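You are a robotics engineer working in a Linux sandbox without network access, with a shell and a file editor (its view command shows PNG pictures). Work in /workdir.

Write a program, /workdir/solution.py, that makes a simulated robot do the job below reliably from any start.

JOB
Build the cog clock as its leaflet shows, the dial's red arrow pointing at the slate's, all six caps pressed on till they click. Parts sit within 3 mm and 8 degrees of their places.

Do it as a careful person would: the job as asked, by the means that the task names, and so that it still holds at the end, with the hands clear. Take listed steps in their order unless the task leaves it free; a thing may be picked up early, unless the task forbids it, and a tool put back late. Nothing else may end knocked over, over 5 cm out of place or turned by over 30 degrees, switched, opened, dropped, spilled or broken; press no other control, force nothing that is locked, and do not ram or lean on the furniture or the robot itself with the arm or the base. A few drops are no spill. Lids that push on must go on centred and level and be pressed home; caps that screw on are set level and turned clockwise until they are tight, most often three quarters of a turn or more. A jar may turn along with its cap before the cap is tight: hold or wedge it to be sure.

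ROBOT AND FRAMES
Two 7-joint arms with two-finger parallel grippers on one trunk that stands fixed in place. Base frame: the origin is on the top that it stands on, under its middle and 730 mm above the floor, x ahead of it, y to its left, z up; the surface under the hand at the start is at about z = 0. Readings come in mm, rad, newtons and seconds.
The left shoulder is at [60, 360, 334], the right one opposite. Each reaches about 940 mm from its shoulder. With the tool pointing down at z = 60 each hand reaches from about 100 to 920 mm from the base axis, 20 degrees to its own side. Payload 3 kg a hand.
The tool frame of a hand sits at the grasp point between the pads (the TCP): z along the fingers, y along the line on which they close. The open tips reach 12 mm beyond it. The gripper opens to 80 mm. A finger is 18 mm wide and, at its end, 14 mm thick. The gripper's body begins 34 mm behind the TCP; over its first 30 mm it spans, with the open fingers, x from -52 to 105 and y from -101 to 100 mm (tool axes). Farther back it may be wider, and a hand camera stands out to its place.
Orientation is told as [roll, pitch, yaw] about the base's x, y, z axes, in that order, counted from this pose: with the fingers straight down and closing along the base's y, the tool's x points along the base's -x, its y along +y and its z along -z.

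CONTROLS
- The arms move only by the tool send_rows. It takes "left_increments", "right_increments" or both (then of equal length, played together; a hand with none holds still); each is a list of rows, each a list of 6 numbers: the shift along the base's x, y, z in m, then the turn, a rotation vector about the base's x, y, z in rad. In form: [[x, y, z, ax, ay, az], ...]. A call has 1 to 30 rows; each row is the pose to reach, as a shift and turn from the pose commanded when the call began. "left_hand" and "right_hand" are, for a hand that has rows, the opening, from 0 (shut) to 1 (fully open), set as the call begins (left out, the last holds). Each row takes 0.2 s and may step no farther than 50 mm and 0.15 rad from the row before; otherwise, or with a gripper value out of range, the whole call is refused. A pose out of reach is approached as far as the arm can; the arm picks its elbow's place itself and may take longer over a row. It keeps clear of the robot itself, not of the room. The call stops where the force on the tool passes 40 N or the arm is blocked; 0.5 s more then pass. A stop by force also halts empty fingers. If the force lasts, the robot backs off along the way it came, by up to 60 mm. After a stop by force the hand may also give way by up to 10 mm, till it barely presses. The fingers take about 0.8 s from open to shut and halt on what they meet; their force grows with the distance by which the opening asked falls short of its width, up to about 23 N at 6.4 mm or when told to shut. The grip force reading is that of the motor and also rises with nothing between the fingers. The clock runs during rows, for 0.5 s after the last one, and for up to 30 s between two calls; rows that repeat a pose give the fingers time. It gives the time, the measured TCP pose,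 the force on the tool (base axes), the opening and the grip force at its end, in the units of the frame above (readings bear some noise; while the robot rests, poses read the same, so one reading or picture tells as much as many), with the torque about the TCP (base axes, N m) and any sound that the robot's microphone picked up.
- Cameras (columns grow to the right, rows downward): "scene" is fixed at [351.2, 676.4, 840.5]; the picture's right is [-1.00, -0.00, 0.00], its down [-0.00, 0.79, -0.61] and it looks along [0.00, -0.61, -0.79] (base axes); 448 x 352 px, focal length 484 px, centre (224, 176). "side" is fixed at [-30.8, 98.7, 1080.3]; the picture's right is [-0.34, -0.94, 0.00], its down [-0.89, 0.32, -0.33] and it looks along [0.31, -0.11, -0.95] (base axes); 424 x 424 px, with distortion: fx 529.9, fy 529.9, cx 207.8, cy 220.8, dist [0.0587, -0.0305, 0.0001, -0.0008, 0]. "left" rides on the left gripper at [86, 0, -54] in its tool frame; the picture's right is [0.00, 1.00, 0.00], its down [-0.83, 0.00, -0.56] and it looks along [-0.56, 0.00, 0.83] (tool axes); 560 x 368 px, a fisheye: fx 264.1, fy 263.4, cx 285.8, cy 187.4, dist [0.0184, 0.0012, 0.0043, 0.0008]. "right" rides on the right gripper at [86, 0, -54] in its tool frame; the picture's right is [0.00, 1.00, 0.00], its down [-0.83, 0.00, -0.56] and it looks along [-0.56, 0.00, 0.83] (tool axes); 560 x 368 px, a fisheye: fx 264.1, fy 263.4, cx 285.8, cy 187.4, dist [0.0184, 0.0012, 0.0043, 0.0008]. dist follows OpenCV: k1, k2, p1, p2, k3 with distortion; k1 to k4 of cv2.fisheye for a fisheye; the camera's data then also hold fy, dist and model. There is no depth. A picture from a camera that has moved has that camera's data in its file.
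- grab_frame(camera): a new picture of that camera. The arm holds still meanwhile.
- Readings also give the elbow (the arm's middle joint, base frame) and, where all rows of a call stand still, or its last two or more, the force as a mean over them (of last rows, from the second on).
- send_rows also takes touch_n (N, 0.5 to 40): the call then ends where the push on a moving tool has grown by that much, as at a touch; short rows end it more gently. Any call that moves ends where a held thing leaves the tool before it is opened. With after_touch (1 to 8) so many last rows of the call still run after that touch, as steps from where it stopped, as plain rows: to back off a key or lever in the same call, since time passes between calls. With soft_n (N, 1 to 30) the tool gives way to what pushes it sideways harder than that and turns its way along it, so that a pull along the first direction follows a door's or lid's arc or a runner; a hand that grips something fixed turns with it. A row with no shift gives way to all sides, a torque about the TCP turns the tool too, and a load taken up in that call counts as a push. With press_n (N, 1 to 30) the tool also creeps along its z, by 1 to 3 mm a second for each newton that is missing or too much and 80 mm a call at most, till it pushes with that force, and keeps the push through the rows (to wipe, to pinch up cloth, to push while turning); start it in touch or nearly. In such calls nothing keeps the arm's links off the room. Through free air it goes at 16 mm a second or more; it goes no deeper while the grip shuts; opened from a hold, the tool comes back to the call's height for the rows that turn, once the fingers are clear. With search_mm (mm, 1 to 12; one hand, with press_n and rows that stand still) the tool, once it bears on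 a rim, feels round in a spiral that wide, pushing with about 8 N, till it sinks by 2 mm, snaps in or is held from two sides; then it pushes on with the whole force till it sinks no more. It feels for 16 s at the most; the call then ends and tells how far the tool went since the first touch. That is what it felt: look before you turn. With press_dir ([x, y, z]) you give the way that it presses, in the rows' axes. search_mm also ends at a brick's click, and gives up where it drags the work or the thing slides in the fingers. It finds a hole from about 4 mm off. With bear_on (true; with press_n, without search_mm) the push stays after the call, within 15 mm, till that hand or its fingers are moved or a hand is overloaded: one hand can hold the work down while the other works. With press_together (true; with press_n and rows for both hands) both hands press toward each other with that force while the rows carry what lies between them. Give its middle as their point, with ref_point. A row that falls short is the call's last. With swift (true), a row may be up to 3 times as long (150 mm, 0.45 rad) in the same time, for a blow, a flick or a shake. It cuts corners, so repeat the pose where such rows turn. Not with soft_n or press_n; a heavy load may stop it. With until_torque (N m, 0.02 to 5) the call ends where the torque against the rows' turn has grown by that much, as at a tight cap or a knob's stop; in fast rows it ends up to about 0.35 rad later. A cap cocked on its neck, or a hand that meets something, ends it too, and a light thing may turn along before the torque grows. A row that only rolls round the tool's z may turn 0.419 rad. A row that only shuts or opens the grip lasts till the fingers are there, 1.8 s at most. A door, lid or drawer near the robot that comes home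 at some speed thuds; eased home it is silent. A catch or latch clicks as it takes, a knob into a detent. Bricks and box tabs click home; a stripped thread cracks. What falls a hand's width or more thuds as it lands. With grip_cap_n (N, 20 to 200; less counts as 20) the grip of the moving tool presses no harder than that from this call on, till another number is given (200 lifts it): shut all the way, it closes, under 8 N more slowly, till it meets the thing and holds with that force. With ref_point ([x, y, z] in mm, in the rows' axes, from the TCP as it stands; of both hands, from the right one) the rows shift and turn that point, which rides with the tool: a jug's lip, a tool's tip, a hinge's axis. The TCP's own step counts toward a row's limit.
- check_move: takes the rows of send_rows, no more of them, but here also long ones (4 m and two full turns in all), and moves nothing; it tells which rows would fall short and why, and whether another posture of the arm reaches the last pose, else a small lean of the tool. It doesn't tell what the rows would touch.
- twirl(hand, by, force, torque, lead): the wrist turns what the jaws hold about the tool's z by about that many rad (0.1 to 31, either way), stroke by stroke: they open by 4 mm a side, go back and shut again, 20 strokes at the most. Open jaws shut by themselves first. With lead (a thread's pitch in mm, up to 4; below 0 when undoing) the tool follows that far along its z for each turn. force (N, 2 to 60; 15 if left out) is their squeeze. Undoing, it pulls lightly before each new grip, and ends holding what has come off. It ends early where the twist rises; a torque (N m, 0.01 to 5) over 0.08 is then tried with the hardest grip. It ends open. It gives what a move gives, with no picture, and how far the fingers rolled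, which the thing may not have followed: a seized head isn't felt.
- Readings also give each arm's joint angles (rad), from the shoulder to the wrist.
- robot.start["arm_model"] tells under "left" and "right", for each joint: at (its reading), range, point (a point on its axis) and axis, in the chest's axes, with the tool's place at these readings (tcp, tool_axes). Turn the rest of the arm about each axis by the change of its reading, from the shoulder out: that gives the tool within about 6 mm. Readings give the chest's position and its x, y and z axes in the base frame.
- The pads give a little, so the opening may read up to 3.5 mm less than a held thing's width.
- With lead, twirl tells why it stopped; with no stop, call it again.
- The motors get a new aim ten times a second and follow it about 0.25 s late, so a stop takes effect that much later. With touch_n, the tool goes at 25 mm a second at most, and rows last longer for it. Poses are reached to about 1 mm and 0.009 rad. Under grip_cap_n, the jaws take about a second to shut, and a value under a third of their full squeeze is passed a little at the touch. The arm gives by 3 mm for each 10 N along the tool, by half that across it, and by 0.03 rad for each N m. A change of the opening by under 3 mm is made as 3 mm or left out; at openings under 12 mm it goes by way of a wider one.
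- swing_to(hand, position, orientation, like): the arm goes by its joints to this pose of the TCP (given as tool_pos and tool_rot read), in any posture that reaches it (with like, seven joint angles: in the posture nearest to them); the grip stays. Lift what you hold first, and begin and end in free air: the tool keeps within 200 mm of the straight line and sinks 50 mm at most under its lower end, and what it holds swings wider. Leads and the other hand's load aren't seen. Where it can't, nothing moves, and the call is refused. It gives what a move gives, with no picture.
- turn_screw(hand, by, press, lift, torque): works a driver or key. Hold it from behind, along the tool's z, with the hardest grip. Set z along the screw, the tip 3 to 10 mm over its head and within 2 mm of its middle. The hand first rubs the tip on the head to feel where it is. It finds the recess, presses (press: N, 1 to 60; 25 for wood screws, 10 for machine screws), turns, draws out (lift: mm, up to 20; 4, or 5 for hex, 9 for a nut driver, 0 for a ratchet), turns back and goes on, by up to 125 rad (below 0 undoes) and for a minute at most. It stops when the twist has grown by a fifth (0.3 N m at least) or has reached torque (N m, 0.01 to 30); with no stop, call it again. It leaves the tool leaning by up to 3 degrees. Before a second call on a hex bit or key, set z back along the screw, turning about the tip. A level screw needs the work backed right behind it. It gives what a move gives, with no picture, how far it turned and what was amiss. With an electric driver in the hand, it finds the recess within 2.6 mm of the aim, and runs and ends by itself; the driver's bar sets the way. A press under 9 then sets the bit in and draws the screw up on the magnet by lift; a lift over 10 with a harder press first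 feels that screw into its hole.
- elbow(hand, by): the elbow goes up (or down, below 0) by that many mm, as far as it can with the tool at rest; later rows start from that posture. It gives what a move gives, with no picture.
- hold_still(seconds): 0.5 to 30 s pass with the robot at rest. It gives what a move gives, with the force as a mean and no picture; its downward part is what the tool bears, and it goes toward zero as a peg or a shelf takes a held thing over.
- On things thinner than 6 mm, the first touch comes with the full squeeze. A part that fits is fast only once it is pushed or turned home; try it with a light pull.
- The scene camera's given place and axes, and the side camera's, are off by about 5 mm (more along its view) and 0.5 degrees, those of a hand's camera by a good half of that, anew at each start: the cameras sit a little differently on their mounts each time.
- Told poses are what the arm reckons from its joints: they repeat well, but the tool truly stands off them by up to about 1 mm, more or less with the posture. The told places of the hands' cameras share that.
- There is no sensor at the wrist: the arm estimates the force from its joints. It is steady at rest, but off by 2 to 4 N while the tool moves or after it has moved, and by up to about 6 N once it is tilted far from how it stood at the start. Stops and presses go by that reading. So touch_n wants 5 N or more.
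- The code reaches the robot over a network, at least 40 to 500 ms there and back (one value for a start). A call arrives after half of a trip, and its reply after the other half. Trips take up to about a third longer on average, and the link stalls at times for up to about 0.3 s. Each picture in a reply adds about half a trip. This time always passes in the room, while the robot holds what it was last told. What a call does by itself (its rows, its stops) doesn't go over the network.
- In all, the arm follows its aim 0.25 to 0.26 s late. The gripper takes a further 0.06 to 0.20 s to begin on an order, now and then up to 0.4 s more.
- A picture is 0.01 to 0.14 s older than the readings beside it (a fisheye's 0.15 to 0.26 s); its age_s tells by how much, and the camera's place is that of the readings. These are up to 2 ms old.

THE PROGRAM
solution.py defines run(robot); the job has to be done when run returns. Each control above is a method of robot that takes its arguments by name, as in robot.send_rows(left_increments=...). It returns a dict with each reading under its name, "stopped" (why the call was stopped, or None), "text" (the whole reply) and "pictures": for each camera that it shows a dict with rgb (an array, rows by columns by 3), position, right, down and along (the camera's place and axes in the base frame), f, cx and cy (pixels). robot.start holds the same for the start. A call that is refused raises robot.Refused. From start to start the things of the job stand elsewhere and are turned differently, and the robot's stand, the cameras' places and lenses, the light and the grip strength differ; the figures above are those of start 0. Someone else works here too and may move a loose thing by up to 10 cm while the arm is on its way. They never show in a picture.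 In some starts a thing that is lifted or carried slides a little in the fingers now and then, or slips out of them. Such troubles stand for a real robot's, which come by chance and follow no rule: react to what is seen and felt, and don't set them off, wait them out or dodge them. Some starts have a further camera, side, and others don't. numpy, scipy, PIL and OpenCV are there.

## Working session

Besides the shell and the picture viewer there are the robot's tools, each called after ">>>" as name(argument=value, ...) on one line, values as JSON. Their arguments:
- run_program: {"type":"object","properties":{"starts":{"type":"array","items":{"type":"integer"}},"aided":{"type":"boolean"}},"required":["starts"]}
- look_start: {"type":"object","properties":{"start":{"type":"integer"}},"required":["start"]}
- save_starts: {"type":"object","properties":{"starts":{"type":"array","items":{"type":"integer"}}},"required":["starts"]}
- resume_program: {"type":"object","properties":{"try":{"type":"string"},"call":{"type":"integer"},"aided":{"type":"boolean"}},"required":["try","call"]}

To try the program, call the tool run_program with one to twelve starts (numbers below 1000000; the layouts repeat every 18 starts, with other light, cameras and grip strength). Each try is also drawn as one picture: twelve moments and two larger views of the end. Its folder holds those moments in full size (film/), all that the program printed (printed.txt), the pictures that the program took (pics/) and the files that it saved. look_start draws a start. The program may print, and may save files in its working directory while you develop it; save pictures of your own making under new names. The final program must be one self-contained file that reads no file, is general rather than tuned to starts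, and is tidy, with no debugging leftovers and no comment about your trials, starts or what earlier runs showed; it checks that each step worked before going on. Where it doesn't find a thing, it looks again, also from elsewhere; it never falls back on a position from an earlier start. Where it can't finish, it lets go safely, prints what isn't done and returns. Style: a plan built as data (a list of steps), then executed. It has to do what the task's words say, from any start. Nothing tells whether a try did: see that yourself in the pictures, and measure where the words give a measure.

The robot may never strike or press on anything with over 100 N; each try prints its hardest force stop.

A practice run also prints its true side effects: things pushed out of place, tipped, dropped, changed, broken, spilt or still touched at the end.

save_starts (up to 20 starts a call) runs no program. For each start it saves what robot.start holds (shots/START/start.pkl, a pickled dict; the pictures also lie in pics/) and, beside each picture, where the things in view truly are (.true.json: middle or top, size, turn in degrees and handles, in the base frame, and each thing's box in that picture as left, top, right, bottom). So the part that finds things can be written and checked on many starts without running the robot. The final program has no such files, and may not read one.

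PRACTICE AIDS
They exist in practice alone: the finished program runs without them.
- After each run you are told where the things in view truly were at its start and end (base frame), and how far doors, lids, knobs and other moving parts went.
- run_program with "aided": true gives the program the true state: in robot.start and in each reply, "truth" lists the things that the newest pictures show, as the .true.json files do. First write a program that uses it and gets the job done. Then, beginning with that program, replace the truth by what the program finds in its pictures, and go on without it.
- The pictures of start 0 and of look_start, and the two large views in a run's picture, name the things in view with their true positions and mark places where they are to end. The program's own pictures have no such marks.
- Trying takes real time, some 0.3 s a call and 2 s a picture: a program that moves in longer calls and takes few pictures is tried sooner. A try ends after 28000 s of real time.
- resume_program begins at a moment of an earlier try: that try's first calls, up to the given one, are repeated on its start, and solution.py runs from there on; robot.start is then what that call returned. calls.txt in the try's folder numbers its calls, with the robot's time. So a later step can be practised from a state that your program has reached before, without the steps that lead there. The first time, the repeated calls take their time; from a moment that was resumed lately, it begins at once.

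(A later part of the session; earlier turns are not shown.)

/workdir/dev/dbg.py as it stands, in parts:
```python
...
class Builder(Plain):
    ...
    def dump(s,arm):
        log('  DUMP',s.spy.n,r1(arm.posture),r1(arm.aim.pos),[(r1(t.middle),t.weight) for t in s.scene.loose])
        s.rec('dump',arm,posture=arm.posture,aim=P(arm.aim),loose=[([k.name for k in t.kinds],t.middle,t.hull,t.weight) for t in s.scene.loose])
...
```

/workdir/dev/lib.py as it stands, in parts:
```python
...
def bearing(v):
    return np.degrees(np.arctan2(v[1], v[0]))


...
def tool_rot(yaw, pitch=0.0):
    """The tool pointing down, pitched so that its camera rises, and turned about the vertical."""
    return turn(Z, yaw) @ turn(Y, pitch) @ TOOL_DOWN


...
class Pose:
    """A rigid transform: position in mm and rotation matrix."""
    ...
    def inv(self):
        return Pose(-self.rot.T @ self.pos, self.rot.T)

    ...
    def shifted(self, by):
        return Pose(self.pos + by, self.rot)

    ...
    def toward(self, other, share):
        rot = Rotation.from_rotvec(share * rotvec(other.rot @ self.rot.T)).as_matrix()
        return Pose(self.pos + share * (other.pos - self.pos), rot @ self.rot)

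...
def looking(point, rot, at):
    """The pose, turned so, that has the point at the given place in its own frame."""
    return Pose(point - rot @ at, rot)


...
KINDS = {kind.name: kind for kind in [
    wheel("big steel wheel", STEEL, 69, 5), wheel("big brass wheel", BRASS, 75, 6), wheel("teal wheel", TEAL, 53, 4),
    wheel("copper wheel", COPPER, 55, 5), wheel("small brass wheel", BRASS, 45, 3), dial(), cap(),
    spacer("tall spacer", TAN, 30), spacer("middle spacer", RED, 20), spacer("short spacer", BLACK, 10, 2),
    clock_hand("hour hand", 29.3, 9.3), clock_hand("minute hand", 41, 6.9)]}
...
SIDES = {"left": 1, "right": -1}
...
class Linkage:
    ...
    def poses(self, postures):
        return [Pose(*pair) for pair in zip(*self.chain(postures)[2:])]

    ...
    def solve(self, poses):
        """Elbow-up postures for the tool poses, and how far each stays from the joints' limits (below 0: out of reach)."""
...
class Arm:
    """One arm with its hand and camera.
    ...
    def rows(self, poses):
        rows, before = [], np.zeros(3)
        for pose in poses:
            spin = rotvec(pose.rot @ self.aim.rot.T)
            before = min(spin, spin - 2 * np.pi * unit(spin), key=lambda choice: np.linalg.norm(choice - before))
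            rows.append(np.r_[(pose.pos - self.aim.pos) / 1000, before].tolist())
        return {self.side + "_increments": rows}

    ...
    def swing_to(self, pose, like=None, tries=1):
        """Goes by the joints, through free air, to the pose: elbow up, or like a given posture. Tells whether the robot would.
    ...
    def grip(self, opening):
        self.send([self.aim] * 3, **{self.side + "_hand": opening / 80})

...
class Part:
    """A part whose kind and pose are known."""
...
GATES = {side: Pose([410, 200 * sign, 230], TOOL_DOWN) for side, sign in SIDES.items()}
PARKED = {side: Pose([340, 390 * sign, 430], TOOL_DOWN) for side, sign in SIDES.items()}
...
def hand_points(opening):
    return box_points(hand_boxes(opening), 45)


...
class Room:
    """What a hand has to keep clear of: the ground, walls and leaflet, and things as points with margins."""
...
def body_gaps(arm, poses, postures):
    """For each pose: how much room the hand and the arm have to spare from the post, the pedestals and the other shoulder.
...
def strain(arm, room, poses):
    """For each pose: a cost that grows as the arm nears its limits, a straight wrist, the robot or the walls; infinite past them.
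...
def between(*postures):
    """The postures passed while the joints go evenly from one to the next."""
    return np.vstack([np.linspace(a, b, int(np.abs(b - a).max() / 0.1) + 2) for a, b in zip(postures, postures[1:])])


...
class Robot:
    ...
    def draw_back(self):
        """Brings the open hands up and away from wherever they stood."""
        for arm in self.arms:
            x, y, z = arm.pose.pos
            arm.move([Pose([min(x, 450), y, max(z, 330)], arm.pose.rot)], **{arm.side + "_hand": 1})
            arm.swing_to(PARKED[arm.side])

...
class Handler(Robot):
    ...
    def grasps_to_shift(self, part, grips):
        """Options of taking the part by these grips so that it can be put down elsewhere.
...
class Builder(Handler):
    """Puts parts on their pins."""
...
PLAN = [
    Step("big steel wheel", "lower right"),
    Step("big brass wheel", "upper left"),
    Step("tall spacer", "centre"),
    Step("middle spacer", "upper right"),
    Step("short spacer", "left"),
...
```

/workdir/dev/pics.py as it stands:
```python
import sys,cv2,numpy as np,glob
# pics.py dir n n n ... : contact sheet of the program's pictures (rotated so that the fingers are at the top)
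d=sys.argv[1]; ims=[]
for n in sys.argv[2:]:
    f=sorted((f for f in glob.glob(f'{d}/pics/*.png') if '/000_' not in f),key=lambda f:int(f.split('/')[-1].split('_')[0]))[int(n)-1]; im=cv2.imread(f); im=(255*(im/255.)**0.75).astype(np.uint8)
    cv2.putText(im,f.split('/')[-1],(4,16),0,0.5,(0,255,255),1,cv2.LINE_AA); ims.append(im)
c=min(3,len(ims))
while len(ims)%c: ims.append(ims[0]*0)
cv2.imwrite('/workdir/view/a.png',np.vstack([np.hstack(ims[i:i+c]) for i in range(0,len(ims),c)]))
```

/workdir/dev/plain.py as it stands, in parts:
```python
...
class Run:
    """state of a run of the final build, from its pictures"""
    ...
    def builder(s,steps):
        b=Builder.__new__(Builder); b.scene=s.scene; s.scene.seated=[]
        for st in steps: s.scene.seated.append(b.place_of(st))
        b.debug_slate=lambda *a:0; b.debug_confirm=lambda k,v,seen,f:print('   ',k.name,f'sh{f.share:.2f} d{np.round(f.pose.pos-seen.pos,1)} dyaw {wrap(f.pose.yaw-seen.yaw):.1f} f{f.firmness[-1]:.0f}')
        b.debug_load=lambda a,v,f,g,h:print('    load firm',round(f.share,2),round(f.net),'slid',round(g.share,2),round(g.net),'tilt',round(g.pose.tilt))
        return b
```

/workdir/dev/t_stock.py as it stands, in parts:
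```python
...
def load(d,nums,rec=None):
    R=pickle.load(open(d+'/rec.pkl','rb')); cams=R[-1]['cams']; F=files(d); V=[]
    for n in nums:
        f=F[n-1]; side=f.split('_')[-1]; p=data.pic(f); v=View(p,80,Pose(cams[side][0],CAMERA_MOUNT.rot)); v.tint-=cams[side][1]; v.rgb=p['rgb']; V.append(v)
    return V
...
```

```bash
cd /workdir && sed -n '226,243p;316,324p;433,440p' runs/067_start1485/log.txt | cut -c1-220; python - <<'E'
import pickle,sys,numpy as np
sys.path.insert(0,'dev')
from lib import *
M=pickle.load(open('runs/067_start1503/moves.pkl','rb'))
for n,side,q,ps,q2,p2 in M:
    if 1805<n<1875:
        P=[Pose(*p) for p in ps]; E=Pose(*p2)
        print(n,side,len(P),np.round(P[0].pos),np.round(P[-1].pos,1),np.round(E.pos,1),'tilt',round(180-E.tilt),'yaw',round(bearing(-E.rot[:,0])),np.round(q2,2))
E
```

```text
STEP 881 cap upper right t 1269 cpu 131
 examine 900 p107 [153.8, -299.3, 17.0] 10 -> ('cap', [156.1, -298.2, 18.0], 'tilt 0') 2s
 take 900 cap 96 None  0s
  # 911 check (row 2: the arm would meet the robot's body; short by 4.0 mm and 0.0 rad; no clear posture
  TROUBLE the fingers met something on their way to the cap
 examine 930 p110 [156.1, -298.2, 18.0] 10 -> ('cap', [155.9, -298.3, 18.0], 'tilt 0') 1s
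 take 930 cap 96 None  0s
  # 932 check (row 18: the arm would meet the robot's body; short by 11.0 mm and 0.0 rad; no clear postu
  # 943 check (row 2: the arm would meet the robot's body; short by 4.0 mm and 0.0 rad; no clear posture
  TROUBLE the fingers met something on their way to the cap
 examine 962 p113 [155.9, -298.3, 18.0] 10 -> ('cap', [156.1, -298.3, 18.0], 'tilt 0') 1s
 take 962 cap 96 None  0s
  # 973 check (row 3: the arm would meet the robot's body; short by 8.0 mm and 0.0 rad; no clear posture
  TROUBLE the fingers met something on their way to the cap
 examine 992 p116 [156.1, -298.3, 18.0] 10 -> ('cap', [156.1, -298.0, 18.0], 'tilt 0') 1s
 take 992 cap 96 None  0s
 take 992 cap 2040 None  17s
 take 992 cap 1937 None  5s
  TROUBLE the cap does not show where it was
 stock 1258 8 slate [321.4, 3.7, 24.0] -90.1
 examine 1273 p136 [-22.5, 207.8, 5.0] 10 -> ('cap', [-20.4, 207.5, 6.0], 'tilt 0') 1s
 take 1273 cap 96 None  0s
  NEAR POST left [78.7, 85.0, 5.8, 72.7, 25.0, 89.7, -13.3, 33.6] 7.6 [1.4, 0.4, 0.1, 2.8, 0.8, 0.9, -0.0]
  NEAR POST left [77.0, 83.7, 4.4, 71.4, 23.8, 88.4, -12.7, 33.0] 7.3 [1.4, 0.4, 0.1, 2.8, 0.8, 0.9, -0.0]
  NEAR POST left [108.4, 115.4, 26.7, 82.7, 29.2, 90.1, -12.6, 32.5] 9.3 [1.4, 0.3, 0.1, 2.9, 0.7, 1.0, 0.0]
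 take 1288 cap 4320 ('left', 14.7, 'hub', [-8.0, 0.0, 11.5], 'tilt', 56, 'yaw', -44, 'j', [0.3, 0.1, 2.9]) p137 sh0.74 d[0.1, -1.2] 16s
 aside 1294 [363.8, 528.9, 6.6] tilt 4
STEP 1923 cap centre t 2702 cpu 410
 examine 1938 p218 [154.2, -299.7, 17.0] 10 -> ('cap', [156.4, -298.4, 18.0], 'tilt 0') 2s
 take 1938 cap 96 None  0s
  ELBOW right 153 [161.0, -294.6, 55.6] [-0.6, 0.5, 1.0, 2.9, -0.5, 1.1, 0.4]
 take 1953 cap 2736 ('right', 14.7, 'hub', [-8.1, 0.0, 11.8], 'tilt', 56, 'yaw', 33, 'j', [0.5, 1.0, 2.9]) p219 sh0.57 d[-0.2, 0.4] 15s
 aside 1962 [381.7, -450.6, 6.6] tilt 4
 examine 1973 p221 [381.7, -450.6, 6.6] 12 -> ('cap', [381.7, -450.0, 6.0], 'tilt 0') 1s
 take 1983 cap 96 ('right', 14.7, 'hub', [-0.1, 0.0, 11.3], 'tilt', 25, 'yaw', 58, 'j', [0.2, 0.0, 2.7]) p222 sh0.78 d[0.1, -0.1] 1s
1817 right 5 [ 272. -346.   78.] [ 271.9 -345.6  160. ] [ 272.1 -345.3  159.7] tilt 48 yaw -20 [-0.07 -0.13 -0.02  2.77  0.19  1.33  0.13]
1820 right 7 [ 273. -244.  160.] [ 182.4 -275.2   61.9] [ 182.6 -275.8   62.3] tilt 53 yaw 0 [0.14 0.17 0.18 2.89 0.28 1.   0.06]
1826 right 10 [ 183. -275.   47.] [ 158.5 -275.1   28.8] [ 173.8 -275.1   40.6] tilt 53 yaw -1 [0.14 0.26 0.18 2.89 0.29 0.91 0.06]
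1830 right 6 [ 183. -275.   67.] [ 273.5 -245.1  160. ] [ 273.5 -245.   160.2] tilt 53 yaw 0 [0.13 0.   0.17 2.63 0.24 1.41 0.15]
1834 right 6 [ 245. -267.  160.] [ 203.6 -283.1   67.1] [ 202.9 -283.1   67.3] tilt 48 yaw 20 [0.42 0.12 0.02 2.88 0.07 0.99 0.02]
1838 right 6 [ 204. -283.   52.] [ 245.2 -266.2  160. ] [ 244.7 -266.5  160. ] tilt 48 yaw 20 [ 0.4  -0.13  0.02  2.76  0.06  1.35  0.04]
1841 right 5 [ 273. -345.  160.] [ 273.5 -344.6   93.6] [ 273.8 -344.3   93.1] tilt 48 yaw -20 [-0.08  0.09  0.    2.76  0.22  1.12  0.09]
1849 right 5 [ 274. -344.   79.] [ 273.6 -344.3  160. ] [ 273.1 -344.8  160.2] tilt 48 yaw -20 [-0.09 -0.13 -0.    2.76  0.19  1.33  0.13]
1852 right 7 [ 277. -251.  160.] [ 187.7 -284.4   63.3] [ 187.6 -284.5   63.1] tilt 50 yaw 70 [ 0.74  0.12  0.08  2.94 -0.39  0.96 -0.02]
1862 right 6 [ 188. -284.   68.] [ 276.6 -250.7  160. ] [ 276.7 -250.8  160.3] tilt 50 yaw 70 [ 0.76 -0.08 -0.01  2.71 -0.38  1.33 -0.23]
1866 right 7 [ 272. -233.  160.] [ 180.6 -255.3   67.1] [ 180.8 -255.6   67.2] tilt 48 yaw 60 [ 0.8   0.1   0.05  2.9  -0.19  0.98 -0.03]
1870 right 7 [ 181. -256.   52.] [ 272.4 -233.3  160. ] [ 272.  -233.6  159.8] tilt 48 yaw 60 [ 0.72 -0.06  0.    2.67 -0.25  1.34 -0.17]
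1873 right 5 [ 274. -344.  160.] [ 273.6 -344.4   93.6] [ 273.6 -344.3   93.3] tilt 48 yaw -20 [-0.06  0.09 -0.02  2.76  0.22  1.12  0.08]
```

```bash
cd /workdir && python dev/pics.py runs/067_start1503 195 196 197 198 200 203 && echo ok
```

```text
ok
```

View /workdir/view/a.png

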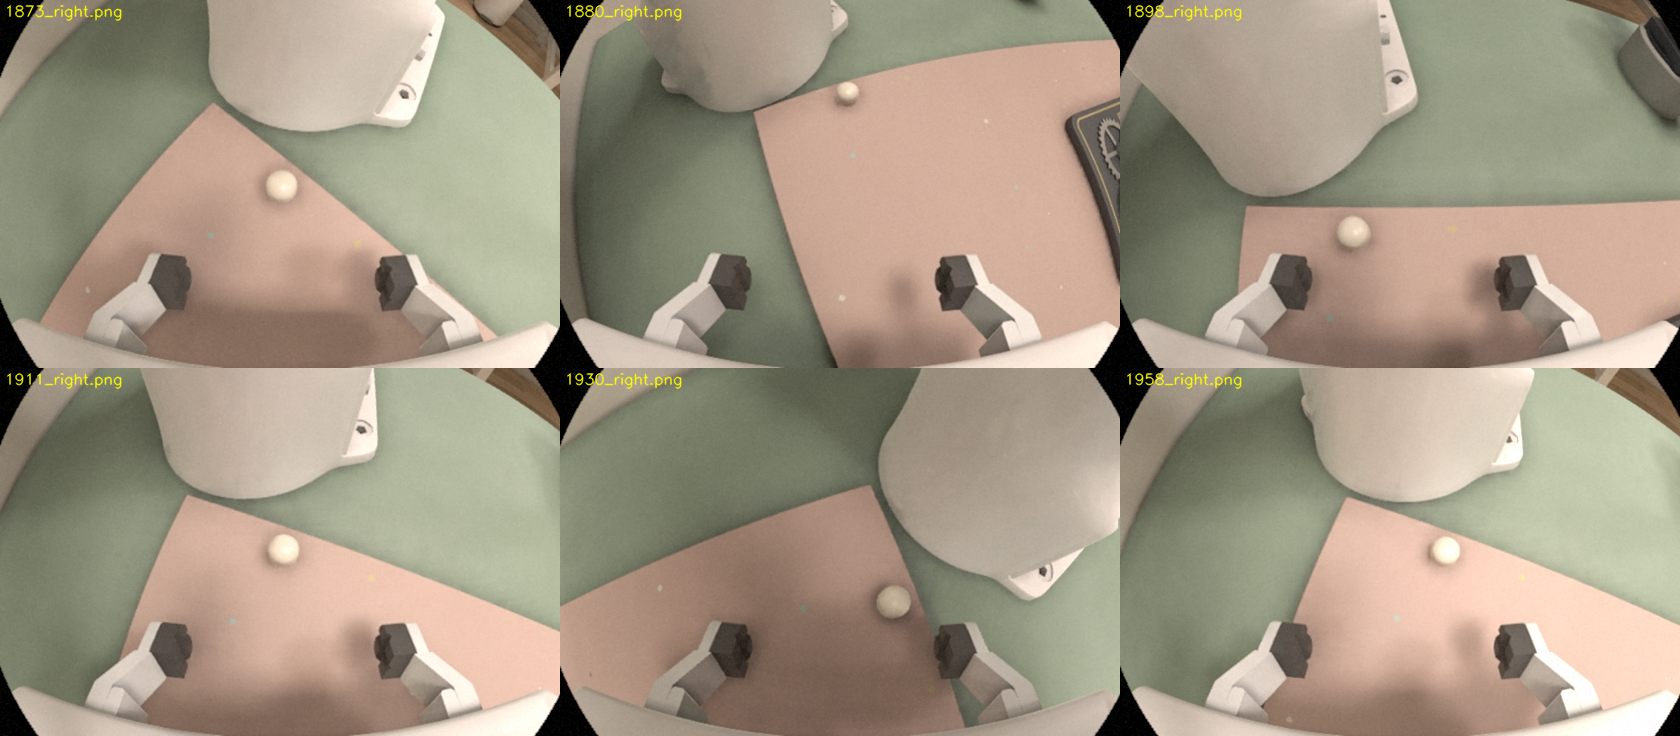

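```bash
cd /workdir && ls dev/*.py | tr '\n' ' '; cat dev/build.py; cat dev/x_tip.py; grep -n "BODY_BOXES\|def finger_boxes" -A6 dev/src/30_vision.py dev/src/20_shapes.py dev/src/10_geometry.py | head -60; grep -n "def tool_rot" -A12 dev/src/10_geometry.py
```

```text
dev/ba_slate.py dev/brief.py dev/build.py dev/data.py dev/dbg.py dev/draw.py dev/ed.py dev/final_066.py dev/gather.py dev/geo.py dev/lib.py dev/mot.py dev/mot0.py dev/pics.py dev/plain.py dev/pn.py dev/recs.py dev/scan1.py dev/scan2.py dev/scanview.py dev/selfmap.py dev/sheet.py dev/survey_old.py dev/t_a.py dev/t_align.py dev/t_audit.py dev/t_audit2.py dev/t_bias.py dev/t_conf.py dev/t_cover.py dev/t_dial.py dev/t_edge.py dev/t_faint.py dev/t_flip.py dev/t_hard.py dev/t_ik.py dev/t_moves.py dev/t_opts.py dev/t_orc.py dev/t_p10.py dev/t_p11.py dev/t_p2.py dev/t_p3.py dev/t_p4.py dev/t_p5.py dev/t_p6.py dev/t_p7.py dev/t_p8.py dev/t_p9.py dev/t_picks.py dev/t_pre.py dev/t_push.py dev/t_q.py dev/t_reach.py dev/t_rec.py dev/t_right.py dev/t_self.py dev/t_self2.py dev/t_self3.py dev/t_self4.py dev/t_self5.py dev/t_self6.py dev/t_self7.py dev/t_shape.py dev/t_show.py dev/t_slide.py dev/t_spots.py dev/t_stand.py dev/t_stock.py dev/t_survey.py dev/t_tall.py dev/t_terms.py dev/t_thr.py dev/t_thr2.py dev/t_thr3.py dev/t_why.py dev/touch1.py dev/truth_tab.py dev/x_cap.py dev/x_corner.py dev/x_drop.py dev/x_elbow.py dev/x_flip.py dev/x_glide.py dev/x_hidden.py dev/x_near.py dev/x_o2.py dev/x_oracle.py dev/x_shift.py dev/x_tip.py dev/x_turned.py import glob,sys,re
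def build(extra=None,out='/workdir/solution.py',strip=False):
    src='\n\n\n'.join(open(f).read().strip() for f in sorted(glob.glob('/workdir/dev/src/*.py')))
    if strip:
        src=re.sub(r'; log\(.*','',''.join(l for l in src.splitlines(True) if 'self.debug_' not in l))
    for e in extra or (): src+='\n\n\n'+open(e).read()
    open(out,'w').write(src.rstrip()+'\n')
if __name__=='__main__':
    build(out='/workdir/dev/lib.py')
    if sys.argv[1:]==['final']: build(strip=True)
    elif sys.argv[1:]: build(sys.argv[1:])


PLAN[:] = [PLAN[2], PLAN[4], PLAN[9 - 9], PLAN[9], *PLAN[14:]]
Sound = Builder
class Builder(Sound):
    seats = {}
    def seat(s, arm, step):
        s.seats[step] = s.seats.get(step, 0) + 1; s.aims = 0
        return super().seat(arm, step)
    def take_aim(s, arm, step, knocked):
        end = super().take_aim(arm, step, knocked); s.aims += 1
        off = {1: 2.8, 2: -2.8}.get(s.seats[step], 0) if s.aims == 1 else {1: 1.6}.get(s.seats[step], 0) if s.aims == 2 else 0
        log("  OFF", off)
        return end.shifted(unit(end.rot[:, 0] * (X + Y)) * off)
dev/src/30_vision.py:13:def finger_boxes(opening):
dev/src/30_vision.py-14-    pieces = [([-9, 0, -6], [9, 14, 12]), ([-9, 5, -14], [9, 21, -6]),
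dev/src/30_vision.py-15-              ([-10, 9, -22], [10, 26, -14]), ([-10.5, 3, -34], [10.5, 26.5, -22])]
dev/src/30_vision.py-16-    return [box for low, high in pieces for box in mirrored_boxes(low, high, opening)]
dev/src/30_vision.py-17-
dev/src/30_vision.py-18-
dev/src/30_vision.py:19:BODY_BOXES = [(np.array(low), np.array(high)) for low, high in [
dev/src/30_vision.py-20-    ([-19, -101, -46], [19, 101, -34]), ([-32, -104, -105], [32, 104, -46]), ([-52, -23, -88], [-28, 23, -45]),
dev/src/30_vision.py-21-    ([20, -15, -105], [105, 15, -61]), ([78, -15, -82], [97, 15, -50]), ([-46, -46, -210], [46, 46, -105])]]
dev/src/30_vision.py-22-
dev/src/30_vision.py-23-
dev/src/30_vision.py-24-def sample(image, pixels, kind=cv2.INTER_LINEAR):
dev/src/30_vision.py-25-    pixels = np.ascontiguousarray(pixels, np.float32)
--
dev/src/30_vision.py:52:        self.blockers = [(Solid.box(*box), self.tool) for box in finger_boxes(opening) + BODY_BOXES[:1]]
dev/src/30_vision.py-53-
dev/src/30_vision.py-54-    @staticmethod
dev/src/30_vision.py-55-    def colour_slopes(rgb):
dev/src/30_vision.py-56-        """Gradients of brightness and of two colour contrasts, relative to the brightness around."""
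dev/src/30_vision.py-57-        around = cv2.GaussianBlur(rgb, (0, 0), 6.0) + 14
dev/src/30_vision.py-58-        smooth = cv2.GaussianBlur(rgb, (0, 0), 0.6)
70:def tool_rot(yaw, pitch=0.0):
71-    """The tool pointing down, pitched so that its camera rises, and turned about the vertical."""
72-    return turn(Z, yaw) @ turn(Y, pitch) @ TOOL_DOWN
73-
74-
75-def circle(radius, sides=24):
76-    t = np.arange(sides) * 2 * np.pi / sides
77-    return radius * np.c_[np.cos(t), np.sin(t)]
78-
79-
80-class Pose:
81-    """A rigid transform: position in mm and rotation matrix."""
82-
```

```bash
cd /workdir && cat dev/x_o2.py dev/t_orc.py | head -90; cat dev/plain.py dev/recs.py; sed -n 1,12p dev/src/30_vision.py
```

```text
import pickle
def run(robot):
    b=Builder(robot); b.draw_back(); b.take_stock(); sc=b.scene; b.park(); out=[]
    part=Part(KINDS['cap'],Pose([15.5,-197.2,0])); sc.loose=[part]; room=Room(sc)
    opts=list(b.grasps_to_shift(part,steady_holds))
    for arm in b.arms:
        arm.swing_to(GATES[arm.side])
        E=[o[1] for o in opts]; Q,S=arm.linkage.solve(E); G=body_gaps(arm,E,Q); ok=(Q[:,0]<1.65)&(S>0.01); n=0
        for i in np.argsort(-np.where(ok,G,-999)):
            if n>=(90 if arm.side=='left' else 170): break
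            w=opts[i][2](arm)
            if not w: continue
            n+=1; end=w[-1]; top=w[0]
            mid=top.shifted(Z*50+np.array([130,60,0])); q1=arm.linkage.solve([mid])[0][0]; way=arm.linkage.poses(between(arm.posture,q1))
            way=[way[k] for k in np.linspace(0,len(way)-1,13).round().astype(int)[1:]]+[mid.toward(top,s) for s in np.linspace(0,1,11)[1:]]+[top.toward(end,s) for s in np.linspace(0,1,7)[1:]]
            try: text=robot.check_move(**arm.rows(way))['text']
            except robot.Refused as e: text='REFUSED'+str(e)
            out.append((arm.side,G[i],text,[(p.pos,p.rot) for p in way],arm.posture))
        arm.swing_to(PARKED[arm.side])
    pickle.dump(out,open('map.pkl','wb'))
import pickle,re,collections,numpy as np,sys
out=pickle.load(open(sys.argv[1]+'/map.pkl','rb')); G=collections.defaultdict(list)
for side,p,c,rad,ped,post,text,way in out:
    m=re.search(r'\(row (\d+): ([^;]*);',text); r='ok' if not m else m.group(1)+m.group(2)[-6:].replace(' ','')
    G[side,p[0],abs(c[2])].append(f"{c[0]},{c[1]},{c[2]},{c[3]} r{rad:.0f} p{ped:.0f} q{post:.0f} {r}")
for k,v in G.items():
    ok=[x for x in v if x.endswith('ok')]; print(k,len(v),'OK',len(ok),' | '.join(ok[:6]),'\n    NO',' | '.join([x for x in v if not x.endswith('ok')][:6]))
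from recs import *
class Run:
    """state of a run of the final build, from its pictures"""
    def __init__(s,name):
        s.d='/workdir/runs/'+name; s.F=files(s.d); s.cam={}; V=[]
        for side,n in(('left',4),('right',5)):
            P=[data.pic(f) for f in s.F if f.endswith(side)][:n]; m=find_mount(P[0],80); own=[View(p,80,m) for p in P]
            t=commonest_tint(np.vstack([v.board_tint() for v in own])); s.cam[side]=m,t
            for v in own: v.tint-=t
            V+=own
        s.scene=Scene(V); s.scene.find_slate(V)
    def view(s,n,opening=80):
        f=[f for f in s.F if int(f.split('/')[-1].split('_')[0])==n][0]; p=data.pic(f); m,t=s.cam[f.split('_')[-1]]
        v=View(p,opening,m); v.tint-=t; v.rgb=p['rgb']; return v
    def builder(s,steps):
        b=Builder.__new__(Builder); b.scene=s.scene; s.scene.seated=[]
        for st in steps: s.scene.seated.append(b.place_of(st))
        b.debug_slate=lambda *a:0; b.debug_confirm=lambda k,v,seen,f:print('   ',k.name,f'sh{f.share:.2f} d{np.round(f.pose.pos-seen.pos,1)} dyaw {wrap(f.pose.yaw-seen.yaw):.1f} f{f.firmness[-1]:.0f}')
        b.debug_load=lambda a,v,f,g,h:print('    load firm',round(f.share,2),round(f.net),'slid',round(g.share,2),round(g.net),'tilt',round(g.pose.tilt))
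        return b
import sys,os; os.environ['OMP_NUM_THREADS']=os.environ['OPENBLAS_NUM_THREADS']='1'; sys.path.insert(0,'/workdir/dev')
import pickle,glob,numpy as np,lib,data
from lib import *
cv2.setNumThreads(1)
def files(d): return sorted((f[:-4] for f in glob.glob(f'{d}/pics/*.png') if '/000_' not in f),key=lambda f:int(f.split('/')[-1].split('_')[0]))
def load(d):
    R=pickle.load(open(d+'/rec.pkl','rb')); F=files(d)
    for r in R:
        r['file']=F[r['pic']-1] if r['pic']<=len(F) else None
        r['slate']=Pose(*r['slate']); r['seated']=[Part(KINDS[k],Pose(*p)) for k,p in r['seated']]
        r['load']=r['load'] and Part(KINDS[r['load'][0]],Pose(*r['load'][1])); r['step']=Step(*r['step']); r['dir']=d
        for k in('end','at'):
            if k in r: r[k]=Pose(*r[k])
    return R
def view(r):
    p=data.pic(r['file']); v=View(p,r['opening'],Pose(r['mount'],CAMERA_MOUNT.rot)); v.tint-=r['tint']; v.rgb=p['rgb']; return v
class B(Builder):
    def __init__(s,r):
        s.scene=Scene.__new__(Scene); s.scene.slate=r['slate']; s.scene.seated=r['seated']; s.scene.loose=[]; s.scene.board=Pose([340,0,12]); s.scene.board_half=np.array([165.,370])
    def debug_slate(s,v,f): s.sf=f
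    def debug_load(s,a,v,f,g): s.firm,s.slid=f,g
class A:
    def __init__(s,r): s.load=r['load']
# ---------------------------------------------------------------- pictures

CAMERA_MOUNT = Pose([86, 0, -54], np.c_[Y, [-0.8268, 0, -0.5625], [-0.5625, 0, 0.8268]])
PAD_CORNERS = np.array([[10.7, 8.2, 6.85], [10.1, 8.4, -6.95], [-5.6, 6.95, -7.65]])


def mirrored_boxes(low, high, opening):
    """A box on one finger, given from the pad's face outward, and its twin on the other finger."""
    low, high = np.add(low, Y * opening / 2), np.add(high, Y * opening / 2)
    return [(low, high), (np.array([low[0], -high[1], low[2]]), np.array([high[0], -low[1], high[2]]))]
```

```bash
cd /workdir && ls shots | tr '\n' ' ' | cut -c1-300; cat > dev/t_c9.py <<'E'
from plain import *
R=Run('067_start1503'); b=R.builder(PLAN[:-1]); sc=R.scene
st=pickle.load(open('/workdir/shots/9/start.pkl','rb'))
class Rb: start=st
b.arms=[Arm(Rb,s) for s in SIDES]; b.busy=None
print(b.arms[0].linkage.limits.round(2).tolist(), b.arms[1].linkage.limits.round(2).tolist())
print(sc.board.pos,sc.board_half)
part=Part(KINDS['cap'],Pose([154.1,-300.9,12])); sc.loose=[part]; room=Room(sc)
opts=list(b.grasps_to_shift(part,steady_holds))
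for arm in b.arms:
    E=[o[1] for o in opts]; Q,S=arm.linkage.solve(E); G=body_gaps(arm,E,Q); C=strain(arm,room,E)
    n=0
    for i in np.argsort(C+[o[0] for o in opts]):
        if not np.isfinite(C[i]) or n>22: break
        w=opts[i][2](arm)
        if not w: continue
        n+=1; e=w[-1]; h=e.inv@part.middle
        print(arm.side,round(opts[i][0]),round(C[i]),'gap',round(G[i]),'sl',round(S[i],2),'lean',round(np.degrees(np.arcsin(e.rot[2,0]))),'yaw',round(bearing(-e.rot[:,0])),h.round(0),Q[i].round(1),np.isfinite(strain(arm,room,[*w,w[-1].shifted(25*Z)])).all())
E
cd dev && python t_c9.py
```

```text
0 1 10 11 12 13 14 15 16 17 2 3 4 5 6 7 8 9 
[[-2.86, 2.86], [-1.73, 1.73], [-2.86, 2.86], [0.1, 3.04], [-2.86, 2.86], [-0.58, 3.12], [-3.65, 2.08]] [[-2.86, 2.86], [-1.73, 1.73], [-2.86, 2.86], [0.1, 3.04], [-2.86, 2.86], [-0.58, 3.12], [-3.65, 2.08]]
[304.12510911  -1.45476924  12.        ] [164.76790341 369.54935907]
left 12 24 gap 3 sl 0.86 lean 56 yaw 30 [-8.  0. 11.] [1.1 0.9 0.1 1.7 1.3 0.9 0.7] True
left 12 25 gap 3 sl 0.89 lean 56 yaw 35 [-8.  0. 12.] [1.1 0.8 0.1 1.7 1.4 0.8 0.7] True
left 12 33 gap 2 sl 0.84 lean 56 yaw 25 [-8.  0. 12.] [1.1 0.9 0.1 1.7 1.2 1.  0.7] True
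left 12 35 gap 1 sl 0.9 lean 56 yaw 40 [-8.  0. 11.] [1.1 0.8 0.2 1.8 1.5 0.8 0.7] True
left 33 14 gap 6 sl 0.72 lean 53 yaw -5 [ -6. -26.   8.] [1.2 1.  0.  1.4 0.8 1.4 0.7] True
left 33 16 gap 4 sl 0.76 lean 53 yaw 0 [ -6. -26.   8.] [1.2 1.  0.  1.5 0.9 1.3 0.7] True
left 38 14 gap 6 sl 0.69 lean 56 yaw -5 [ -8. -26.  12.] [1.2 1.  0.  1.3 0.8 1.4 0.7] True
left 38 14 gap 6 sl 0.74 lean 56 yaw 0 [ -8. -26.  12.] [1.2 1.  0.  1.4 0.9 1.3 0.7] True
left 38 15 gap 5 sl 0.88 lean 56 yaw 50 [-8. 26. 12.] [1.  0.9 0.3 1.8 1.6 0.6 0.7] True
left 38 15 gap 5 sl 0.87 lean 56 yaw 45 [-8. 26. 12.] [1.1 0.9 0.2 1.7 1.5 0.7 0.7] True
left 38 15 gap 5 sl 0.85 lean 56 yaw 40 [-8. 26. 12.] [1.1 0.9 0.2 1.7 1.4 0.8 0.7] True
left 38 16 gap 4 sl 0.64 lean 56 yaw -10 [ -8. -26.  12.] [1.2 1.1 0.  1.2 0.8 1.5 0.7] True
left 12 42 gap 0 sl 0.81 lean 56 yaw 20 [-8. -0. 11.] [1.2 0.9 0.1 1.6 1.1 1.1 0.7] True
left 12 44 gap 0 sl 0.91 lean 56 yaw 45 [-8.  0. 11.] [1.1 0.8 0.2 1.8 1.5 0.7 0.6] True
left 31 25 gap 3 sl 0.75 lean 50 yaw -5 [ -6. -26.  10.] [1.2 1.  0.  1.4 0.8 1.3 0.7] True
left 38 18 gap 5 sl 0.8 lean 56 yaw 55 [-8. 26. 11.] [0.8 0.9 0.6 1.8 1.5 0.4 0.6] True
left 30 26 gap 3 sl 0.81 lean 56 yaw 25 [-8. 13. 12.] [1.1 0.9 0.1 1.6 1.2 1.  0.8] True
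left 38 19 gap 4 sl 0.83 lean 56 yaw 35 [-8. 26. 11.] [1.1 0.9 0.1 1.6 1.3 0.9 0.8] True
left 30 27 gap 2 sl 0.84 lean 56 yaw 30 [-8. 13. 12.] [1.1 0.9 0.1 1.7 1.3 0.9 0.7] True
left 30 28 gap 2 sl 0.86 lean 56 yaw 35 [-8. 13. 12.] [1.1 0.9 0.1 1.7 1.3 0.9 0.7] True
left 30 29 gap 2 sl 0.88 lean 56 yaw 40 [-8. 13. 11.] [1.1 0.8 0.2 1.7 1.4 0.8 0.7] True
left 30 29 gap 2 sl 0.89 lean 56 yaw 45 [-8. 13. 11.] [1.1 0.8 0.2 1.8 1.5 0.7 0.7] True
left 30 32 gap 2 sl 0.89 lean 56 yaw 50 [-8. 13. 12.] [1.  0.8 0.3 1.8 1.6 0.6 0.6] True
right 12 38 gap 3 sl 0.16 lean 56 yaw 30 [-8.  0. 11.] [ 0.5  0.3  0.   2.9  0.   0.9 -0. ] True
right 12 40 gap 3 sl 0.16 lean 56 yaw 35 [-8.  0. 12.] [ 0.6  0.3 -0.   2.9 -0.   0.9  0. ] True
right 12 48 gap 2 sl 0.16 lean 56 yaw 25 [-8.  0. 12.] [ 0.5  0.3  0.   2.9  0.1  0.9 -0. ] True
right 12 49 gap 1 sl 0.16 lean 56 yaw 40 [-8.  0. 11.] [ 0.6  0.3 -0.   2.9 -0.1  0.9  0. ] True
right 32 32 gap 7 sl 0.12 lean 53 yaw 70 [-6. 26. 10.] [ 0.8  0.3 -0.   2.9 -0.5  0.9  0. ] True
right 38 28 gap 5 sl 0.17 lean 56 yaw 50 [-8. 26. 12.] [ 0.6  0.3 -0.   2.9 -0.3  0.9  0. ] True
right 38 28 gap 5 sl 0.17 lean 56 yaw 45 [-8. 26. 12.] [ 0.6  0.3 -0.   2.9 -0.2  0.9  0. ] True
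right 38 28 gap 5 sl 0.16 lean 56 yaw 55 [-8. 26. 11.] [ 0.7  0.3 -0.   2.9 -0.3  0.9  0. ] True
right 33 33 gap 6 sl 0.12 lean 53 yaw -5 [ -6. -26.   8.] [ 0.3  0.3  0.   2.9  0.5  0.9 -0. ] True
right 38 28 gap 6 sl 0.16 lean 56 yaw 60 [-8. 26. 12.] [ 0.7  0.3 -0.   2.9 -0.3  0.9  0. ] True
right 38 29 gap 6 sl 0.16 lean 56 yaw 0 [ -8. -26.  12.] [ 0.3  0.3  0.   2.9  0.4  0.9 -0. ] True
right 38 29 gap 6 sl 0.16 lean 56 yaw 65 [-8. 26. 12.] [ 0.8  0.3 -0.   2.9 -0.4  0.9  0. ] True
right 38 29 gap 5 sl 0.17 lean 56 yaw 40 [-8. 26. 12.] [ 0.5  0.3 -0.   2.9 -0.2  0.9  0. ] True
right 38 29 gap 6 sl 0.15 lean 56 yaw -5 [ -8. -26.  12.] [ 0.3  0.3  0.   2.9  0.4  0.9 -0. ] True
right 38 29 gap 6 sl 0.15 lean 56 yaw 70 [-8. 26. 12.] [ 0.8  0.3 -0.   2.9 -0.4  0.9  0. ] True
right 33 34 gap 5 sl 0.12 lean 53 yaw 65 [-6. 26.  9.] [ 0.8  0.3 -0.   2.9 -0.4  0.9  0. ] True
right 33 34 gap 4 sl 0.12 lean 53 yaw 0 [ -6. -26.   8.] [ 0.4  0.3  0.   2.9  0.4  0.9 -0. ] True
right 12 57 gap 0 sl 0.16 lean 56 yaw 20 [-8. -0. 11.] [ 0.4  0.3  0.   2.9  0.1  0.9 -0. ] True
right 38 32 gap 4 sl 0.15 lean 56 yaw -10 [ -8. -26.  12.] [ 0.3  0.3  0.   2.9  0.5  0.9 -0. ] True
right 38 33 gap 4 sl 0.17 lean 56 yaw 35 [-8. 26. 11.] [ 0.5  0.3 -0.   2.9 -0.1  0.9  0. ] True
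right 12 58 gap 0 sl 0.16 lean 56 yaw 45 [-8.  0. 11.] [ 0.7  0.3 -0.   2.9 -0.1  0.9  0. ] True
right 30 41 gap 2 sl 0.16 lean 56 yaw 30 [-8. 13. 12.] [ 0.5  0.3 -0.   2.9 -0.   0.9  0. ] True
right 30 41 gap 3 sl 0.16 lean 56 yaw 25 [-8. 13. 12.] [ 0.4  0.3  0.   2.9  0.   0.9 -0. ] True
```

```bash
cd /workdir && cat > dev/x_o3.py <<'E'
import pickle
def run(robot):
    b=Builder(robot); b.draw_back(); out=[]; mid=np.array([154.1,-300.9,18])
    for arm in b.arms:
        arm.swing_to(GATES[arm.side])
        for opening,offs in ((27,(0,)),(40,(0,)),(53,(-13,0,13)),(79,(-26,26))):
            arm.grip(opening)
            for lean,x,z in ((-34,8,11),(-30,8,11),(46,-8,11),(53,-8,11),(56,-8,11.5),(56,-8,14),(60,-10,13)):
                for yaw in np.array([-30,-15,0,15,30])+32+180*(lean<0):
                    if arm.side=='right' and lean<0: continue
                    for off in offs:
                        end=looking(mid,tool_rot(yaw,lean),(x,off,z))
                        q=arm.linkage.solve([end.shifted(np.array([100,60,80]))])[0][0]; way=arm.linkage.poses(between(arm.posture,q))
                        way=[way[k] for k in np.linspace(0,len(way)-1,7).round().astype(int)[1:]]; way+=[way[-1].toward(end,s) for s in (0.5,0.8,1)]
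                        try: text=robot.check_move(**arm.rows(way))['text']
                        except robot.Refused as e: text='REFUSED'+str(e)
                        out.append((arm.side,opening,off,lean,x,z,yaw,(end.pos,end.rot),text))
        arm.swing_to(PARKED[arm.side])
    pickle.dump(out,open('map.pkl','wb'))
E
python dev/build.py dev/x_o3.py
```

```text
(no output)
```

>>> run_program(starts=[1503])

```text
start 1503: the program ran to its end; ended at 156 s after 436 calls; force stops 0; side effects: none; picture: runs/068_start1503/film.png
truly, at the start (base frame, mm): slate plaque middle [315.0, 0.0, 52.0], turned -90.0 degrees; big brass wheel middle [330.0, 300.0, 18.0], turned -123.0 degrees; copper wheel middle [402.0, 171.0, 18.0], turned -103.0 degrees; short spacer middle [153.0, 156.0, 17.0], turned -19.0 degrees; big steel wheel middle [457.0, -331.0, 18.0], turned -93.0 degrees; teal wheel middle [427.0, -235.0, 18.0], turned -17.0 degrees; short spacer middle [158.0, 200.0, 17.0], turned -78.0 degrees; small brass wheel middle [315.0, 190.0, 18.0], turned -90.0 degrees; middle spacer middle [131.0, 248.0, 10.0], turned -68.0 degrees; tall spacer middle [103.0, 168.0, 15.0], turned 104.0 degrees; clock dial middle [259.0, -278.0, 18.0], turned 155.0 degrees; hour hand middle [112.0, 46.0, 5.0], turned -128.0 degrees; minute hand middle [173.0, -52.0, 17.0], turned -167.0 degrees; pearl cap middle [63.0, 159.0, 6.0], turned -140.0 degrees; pearl cap middle [187.0, -144.0, 18.0], turned 114.0 degrees; pearl cap middle [-29.0, 111.0, 6.0], turned -106.0 degrees
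truly, at the end (base frame, mm): slate plaque middle [315.0, 0.0, 52.0], turned -90.0 degrees; big brass wheel middle [330.0, 300.0, 18.0], turned -123.0 degrees; copper wheel middle [402.0, 171.0, 18.0], turned -103.0 degrees; short spacer middle [153.0, 156.0, 17.0], turned -19.0 degrees; big steel wheel middle [457.0, -331.0, 18.0], turned -93.0 degrees; teal wheel middle [427.0, -235.0, 18.0], turned -17.0 degrees; short spacer middle [158.0, 200.0, 17.0], turned -78.0 degrees; small brass wheel middle [315.0, 190.0, 18.0], turned -90.0 degrees; middle spacer middle [131.0, 248.0, 10.0], turned -68.0 degrees; tall spacer middle [103.0, 168.0, 15.0], turned 104.0 degrees; clock dial middle [259.0, -278.0, 18.0], turned 155.0 degrees; hour hand middle [112.0, 46.0, 5.0], turned -128.0 degrees; minute hand middle [173.0, -52.0, 17.0], turned -167.0 degrees; pearl cap middle [63.0, 159.0, 6.0], turned -140.0 degrees; pearl cap middle [187.0, -144.0, 18.0], turned 114.0 degrees; pearl cap middle [-29.0, 111.0, 6.0], turned -106.0 degrees
```

```bash
cd /workdir && python - <<'E'
import pickle,re,sys,collections,numpy as np
sys.path.insert(0,'dev')
from lib import *
O=pickle.load(open('runs/068_start1503/map.pkl','rb'))
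print([t for *_,t in O if 'fall short' in t][3][:600]); 
G=collections.defaultdict(list)
for side,op,off,lean,x,z,yaw,p,t in O:
    m=re.search(r'\(row (\d+): ([^;]*); short by ([\d.]+)',t)
    r='ok' if 'fall short' not in t else (f"{m.group(1)}:{float(m.group(3)):.0f}"+('N' if 'no clear' in t else 'p') if m else '?')
    H=Pose(*p)@hand_points(op); kept=np.interp(H[:,2],(10,45,150,200),(88,101,101,90)); g=(np.hypot(H[:,0]-60,H[:,1]+360)-kept).min()
    G[side,op,off,lean,z].append(f'{r:>6}({g:3.0f})')
for k,v in G.items():
    if k[0]=='left' or k[1] in(27,79): print(f'{str(k):32}',' '.join(v))
E
```

```text
left hand would fall short: row 9 (row 9: the arm would meet the robot's body; short by 19.0 mm and 0.0 rad; no clear posture reaches the last pose from here)
('left', 27, 0, -34, 11)          9:22N(-17)  9:18N(-12)  9:15N( -8)  9:19N(-12)  8:11N(-17)
('left', 27, 0, -30, 11)          9:27N(-22)  9:25N(-17)  9:21N(-14)  9:25N(-17)  9:27N(-22)
('left', 27, 0, 46, 11)           9:28N(-23)  9:28N(-22)  9:27N(-18)  9:30N(-22)  9:30N(-23)
('left', 27, 0, 53, 11)           9:19N(-10)  9:12N( -7)   9:9N( -3)  9:13N( -7)  9:19N(-10)
('left', 27, 0, 56, 11.5)         9:16N( -5)   9:8N( -0)   9:4N(  3)   9:9N( -0)  9:18N( -5)
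('left', 27, 0, 56, 14)           9:14N( -4)   9:6N(  2)     ok(  5)   9:7N(  2)  9:15N( -4)
('left', 27, 0, 60, 13)           9:15N( -5)   9:7N(  1)     ok(  6)   9:8N(  2)  9:16N( -5)
('left', 40, 0, -34, 11)          9:25N(-17)  9:19N(-12)  9:15N( -8)  9:19N(-12)  8:11N(-17)
('left', 40, 0, -30, 11)          9:27N(-22)  9:25N(-17)  9:21N(-14)  9:26N(-17)  9:27N(-22)
('left', 40, 0, 46, 11)           9:30N(-23)  9:28N(-22)  9:27N(-18)  9:30N(-22)  9:30N(-23)
('left', 40, 0, 53, 11)           9:21N(-10)  9:13N( -7)   9:9N( -3)  9:13N( -7)  9:22N(-10)
('left', 40, 0, 56, 11.5)         9:19N( -7)   9:8N( -0)     ok(  3)   9:9N( -0)  9:21N( -7)
('left', 40, 0, 56, 14)           9:16N( -6)   9:6N(  2)     ok(  5)   9:7N(  2)  9:19N( -6)
('left', 40, 0, 60, 13)           9:18N( -7)   9:7N(  1)     ok(  7)   9:8N(  2)  9:19N( -7)
('left', 53, -13, -34, 11)        9:30N(-21)  9:19N(-12)  9:15N( -8)  9:15N(-10)  9:24N(-11)
('left', 53, 0, -34, 11)          9:27N(-17)  9:19N(-12)  9:15N( -8)  9:19N(-12)  9:28N(-17)
('left', 53, 13, -34, 11)         9:22N(-11)  9:15N(-10)  9:15N( -8)  9:21N(-12)   8:8N(-21)
('left', 53, -13, -30, 11)         8:5N(-26)  9:26N(-17)  9:22N(-13)  9:21N(-16)  9:25N(-16)
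('left', 53, 0, -30, 11)          9:28N(-22)  9:25N(-17)  9:22N(-14)  9:26N(-17)  9:30N(-22)
('left', 53, 13, -30, 11)         9:24N(-16)  9:21N(-16)  9:22N(-13)  9:27N(-17)   8:7N(-26)
('left', 53, -13, 46, 11)         9:21N(-15)  9:26N(-18)  9:27N(-19)  9:31N(-23)   8:4N(-28)
('left', 53, 0, 46, 11)           9:30N(-23)  9:28N(-22)  9:27N(-18)  9:30N(-22)  9:30N(-23)
('left', 53, 13, 46, 11)           8:4N(-28)  9:30N(-23)  9:27N(-19)  9:25N(-18)  9:21N(-15)
('left', 53, -13, 53, 11)         9:19N( -6)  9:11N( -4)  9:11N( -4)  9:15N( -8)  9:27N(-15)
('left', 53, 0, 53, 11)           9:22N(-10)  9:13N( -7)  9:11N( -3)  9:13N( -7)  9:25N(-10)
('left', 53, 13, 53, 11)          9:25N(-15)  9:14N( -8)   9:9N( -4)  9:12N( -4)  9:20N( -6)
('left', 53, -13, 56, 11.5)       9:18N( -5)   9:8N(  1)   9:4N(  2)   9:9N( -1)  9:26N(-10)
('left', 53, 0, 56, 11.5)         9:21N( -9)   9:9N( -0)     ok(  3)  9:11N( -0)  9:24N( -8)
('left', 53, 13, 56, 11.5)        9:24N(-10)   9:8N( -1)   9:4N(  2)   9:9N(  1)  9:19N( -5)
('left', 53, -13, 56, 14)         9:15N( -4)   9:6N(  3)     ok(  4)   9:7N(  1)  9:24N( -8)
('left', 53, 0, 56, 14)           9:19N( -7)   9:6N(  2)     ok(  5)   9:8N(  2)  9:20N( -7)
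('left', 53, 13, 56, 14)          9:20N( -8)   9:5N(  1)     ok(  4)   9:7N(  3)  9:16N( -4)
('left', 53, -13, 60, 13)         9:15N( -5)   9:7N(  1)     ok(  6)   9:8N(  2)  9:24N(-10)
('left', 53, 0, 60, 13)           9:20N( -8)   9:7N(  1)     ok(  9)   9:8N(  2)  9:21N( -8)
('left', 53, 13, 60, 13)          9:21N(-10)   9:6N(  2)     ok(  6)   9:8N(  2)  9:16N( -5)
('left', 79, -26, -34, 11)         8:4N(-23)  9:19N(-12)  9:14N( -8)  9:15N( -7)  9:24N( -8)
('left', 79, 26, -34, 11)         9:22N( -8)  9:14N( -7)  9:15N( -8)  9:21N(-12)   8:5N(-23)
('left', 79, -26, -30, 11)        8:11N(-29)  9:26N(-18)  9:21N(-14)  9:16N(-12)  9:25N( -9)
('left', 79, 26, -30, 11)         9:24N( -9)  9:16N(-12)  9:21N(-14)  9:28N(-18)  8:12N(-28)
('left', 79, -26, 46, 11)         9:20N( -7)  9:20N(-13)  9:27N(-18)  9:31N(-22)   8:5N(-32)
('left', 79, 26, 46, 11)           8:5N(-32)  9:30N(-22)  9:26N(-18)  9:19N(-13)  9:21N( -7)
('left', 79, -26, 53, 11)         9:19N( -6)  9:11N(  0)   9:9N( -4)  9:15N( -7)  9:28N(-18)
('left', 79, 26, 53, 11)          9:25N(-18)  9:14N( -7)   9:8N( -4)  9:12N( -0)  9:20N( -6)
('left', 79, -26, 56, 11.5)       9:18N( -5)   9:8N(  1)   9:4N(  3)   9:7N( -1)  9:27N(-11)
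('left', 79, 26, 56, 11.5)        9:24N(-11)   9:6N( -1)   9:4N(  3)  9:11N(  1)  9:19N( -5)
('left', 79, -26, 56, 14)         9:15N( -4)   9:6N(  3)     ok(  5)   9:5N(  2)  9:24N( -9)
('left', 79, 26, 56, 14)          9:20N( -9)   9:4N(  1)     ok(  5)   9:7N(  3)  9:16N( -4)
('left', 79, -26, 60, 13)         9:15N( -5)   9:7N(  1)     ok(  6)     ok(  8)  9:25N( -9)
('left', 79, 26, 60, 13)          9:21N( -9)     ok(  8)     ok(  6)   9:8N(  2)  9:16N( -5)
('right', 27, 0, 46, 11)          9:30N(-23)  9:30N(-22)  9:27N(-18)  9:30N(-22)  9:30N(-23)
('right', 27, 0, 53, 11)          9:19N(-10)  9:13N( -7)  9:11N( -3)  9:13N( -7)  9:20N(-10)
('right', 27, 0, 56, 11.5)        9:18N( -5)   9:9N( -0)   9:4N(  3)  9:11N( -0)  9:19N( -5)
('right', 27, 0, 56, 14)          9:15N( -4)   9:6N(  2)     ok(  5)   9:7N(  2)  9:16N( -4)
('right', 27, 0, 60, 13)          9:15N( -5)   9:7N(  1)     ok(  6)   9:8N(  2)  9:16N( -5)
('right', 79, -26, 46, 11)        9:20N( -7)  9:20N(-13)  9:26N(-18)  9:31N(-22)   8:5N(-32)
('right', 79, 26, 46, 11)          8:5N(-32)  9:30N(-22)  9:26N(-18)  9:18N(-13)  9:21N( -7)
('right', 79, -26, 53, 11)        9:19N( -6)  9:11N(  0)   9:9N( -4)  9:15N( -7)  9:28N(-18)
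('right', 79, 26, 53, 11)         9:25N(-18)  9:14N( -7)   9:8N( -4)  9:12N( -0)  9:20N( -6)
('right', 79, -26, 56, 11.5)      9:18N( -5)   9:8N(  1)     ok(  3)   9:7N( -1)  9:27N(-11)
('right', 79, 26, 56, 11.5)       9:22N(-11)   9:6N( -1)   9:4N(  3)   9:9N(  1)  9:19N( -5)
('right', 79, -26, 56, 14)        9:14N( -4)   9:6N(  3)     ok(  5)   9:5N(  2)  9:24N( -9)
('right', 79, 26, 56, 14)         9:20N( -9)   9:4N(  1)     ok(  5)   9:7N(  3)  9:15N( -4)
('right', 79, -26, 60, 13)        9:15N( -5)   9:7N(  1)     ok(  6)     ok(  8)  9:25N( -9)
('right', 79, 26, 60, 13)         9:21N( -9)     ok(  8)     ok(  6)   9:8N(  2)  9:16N( -5)
```

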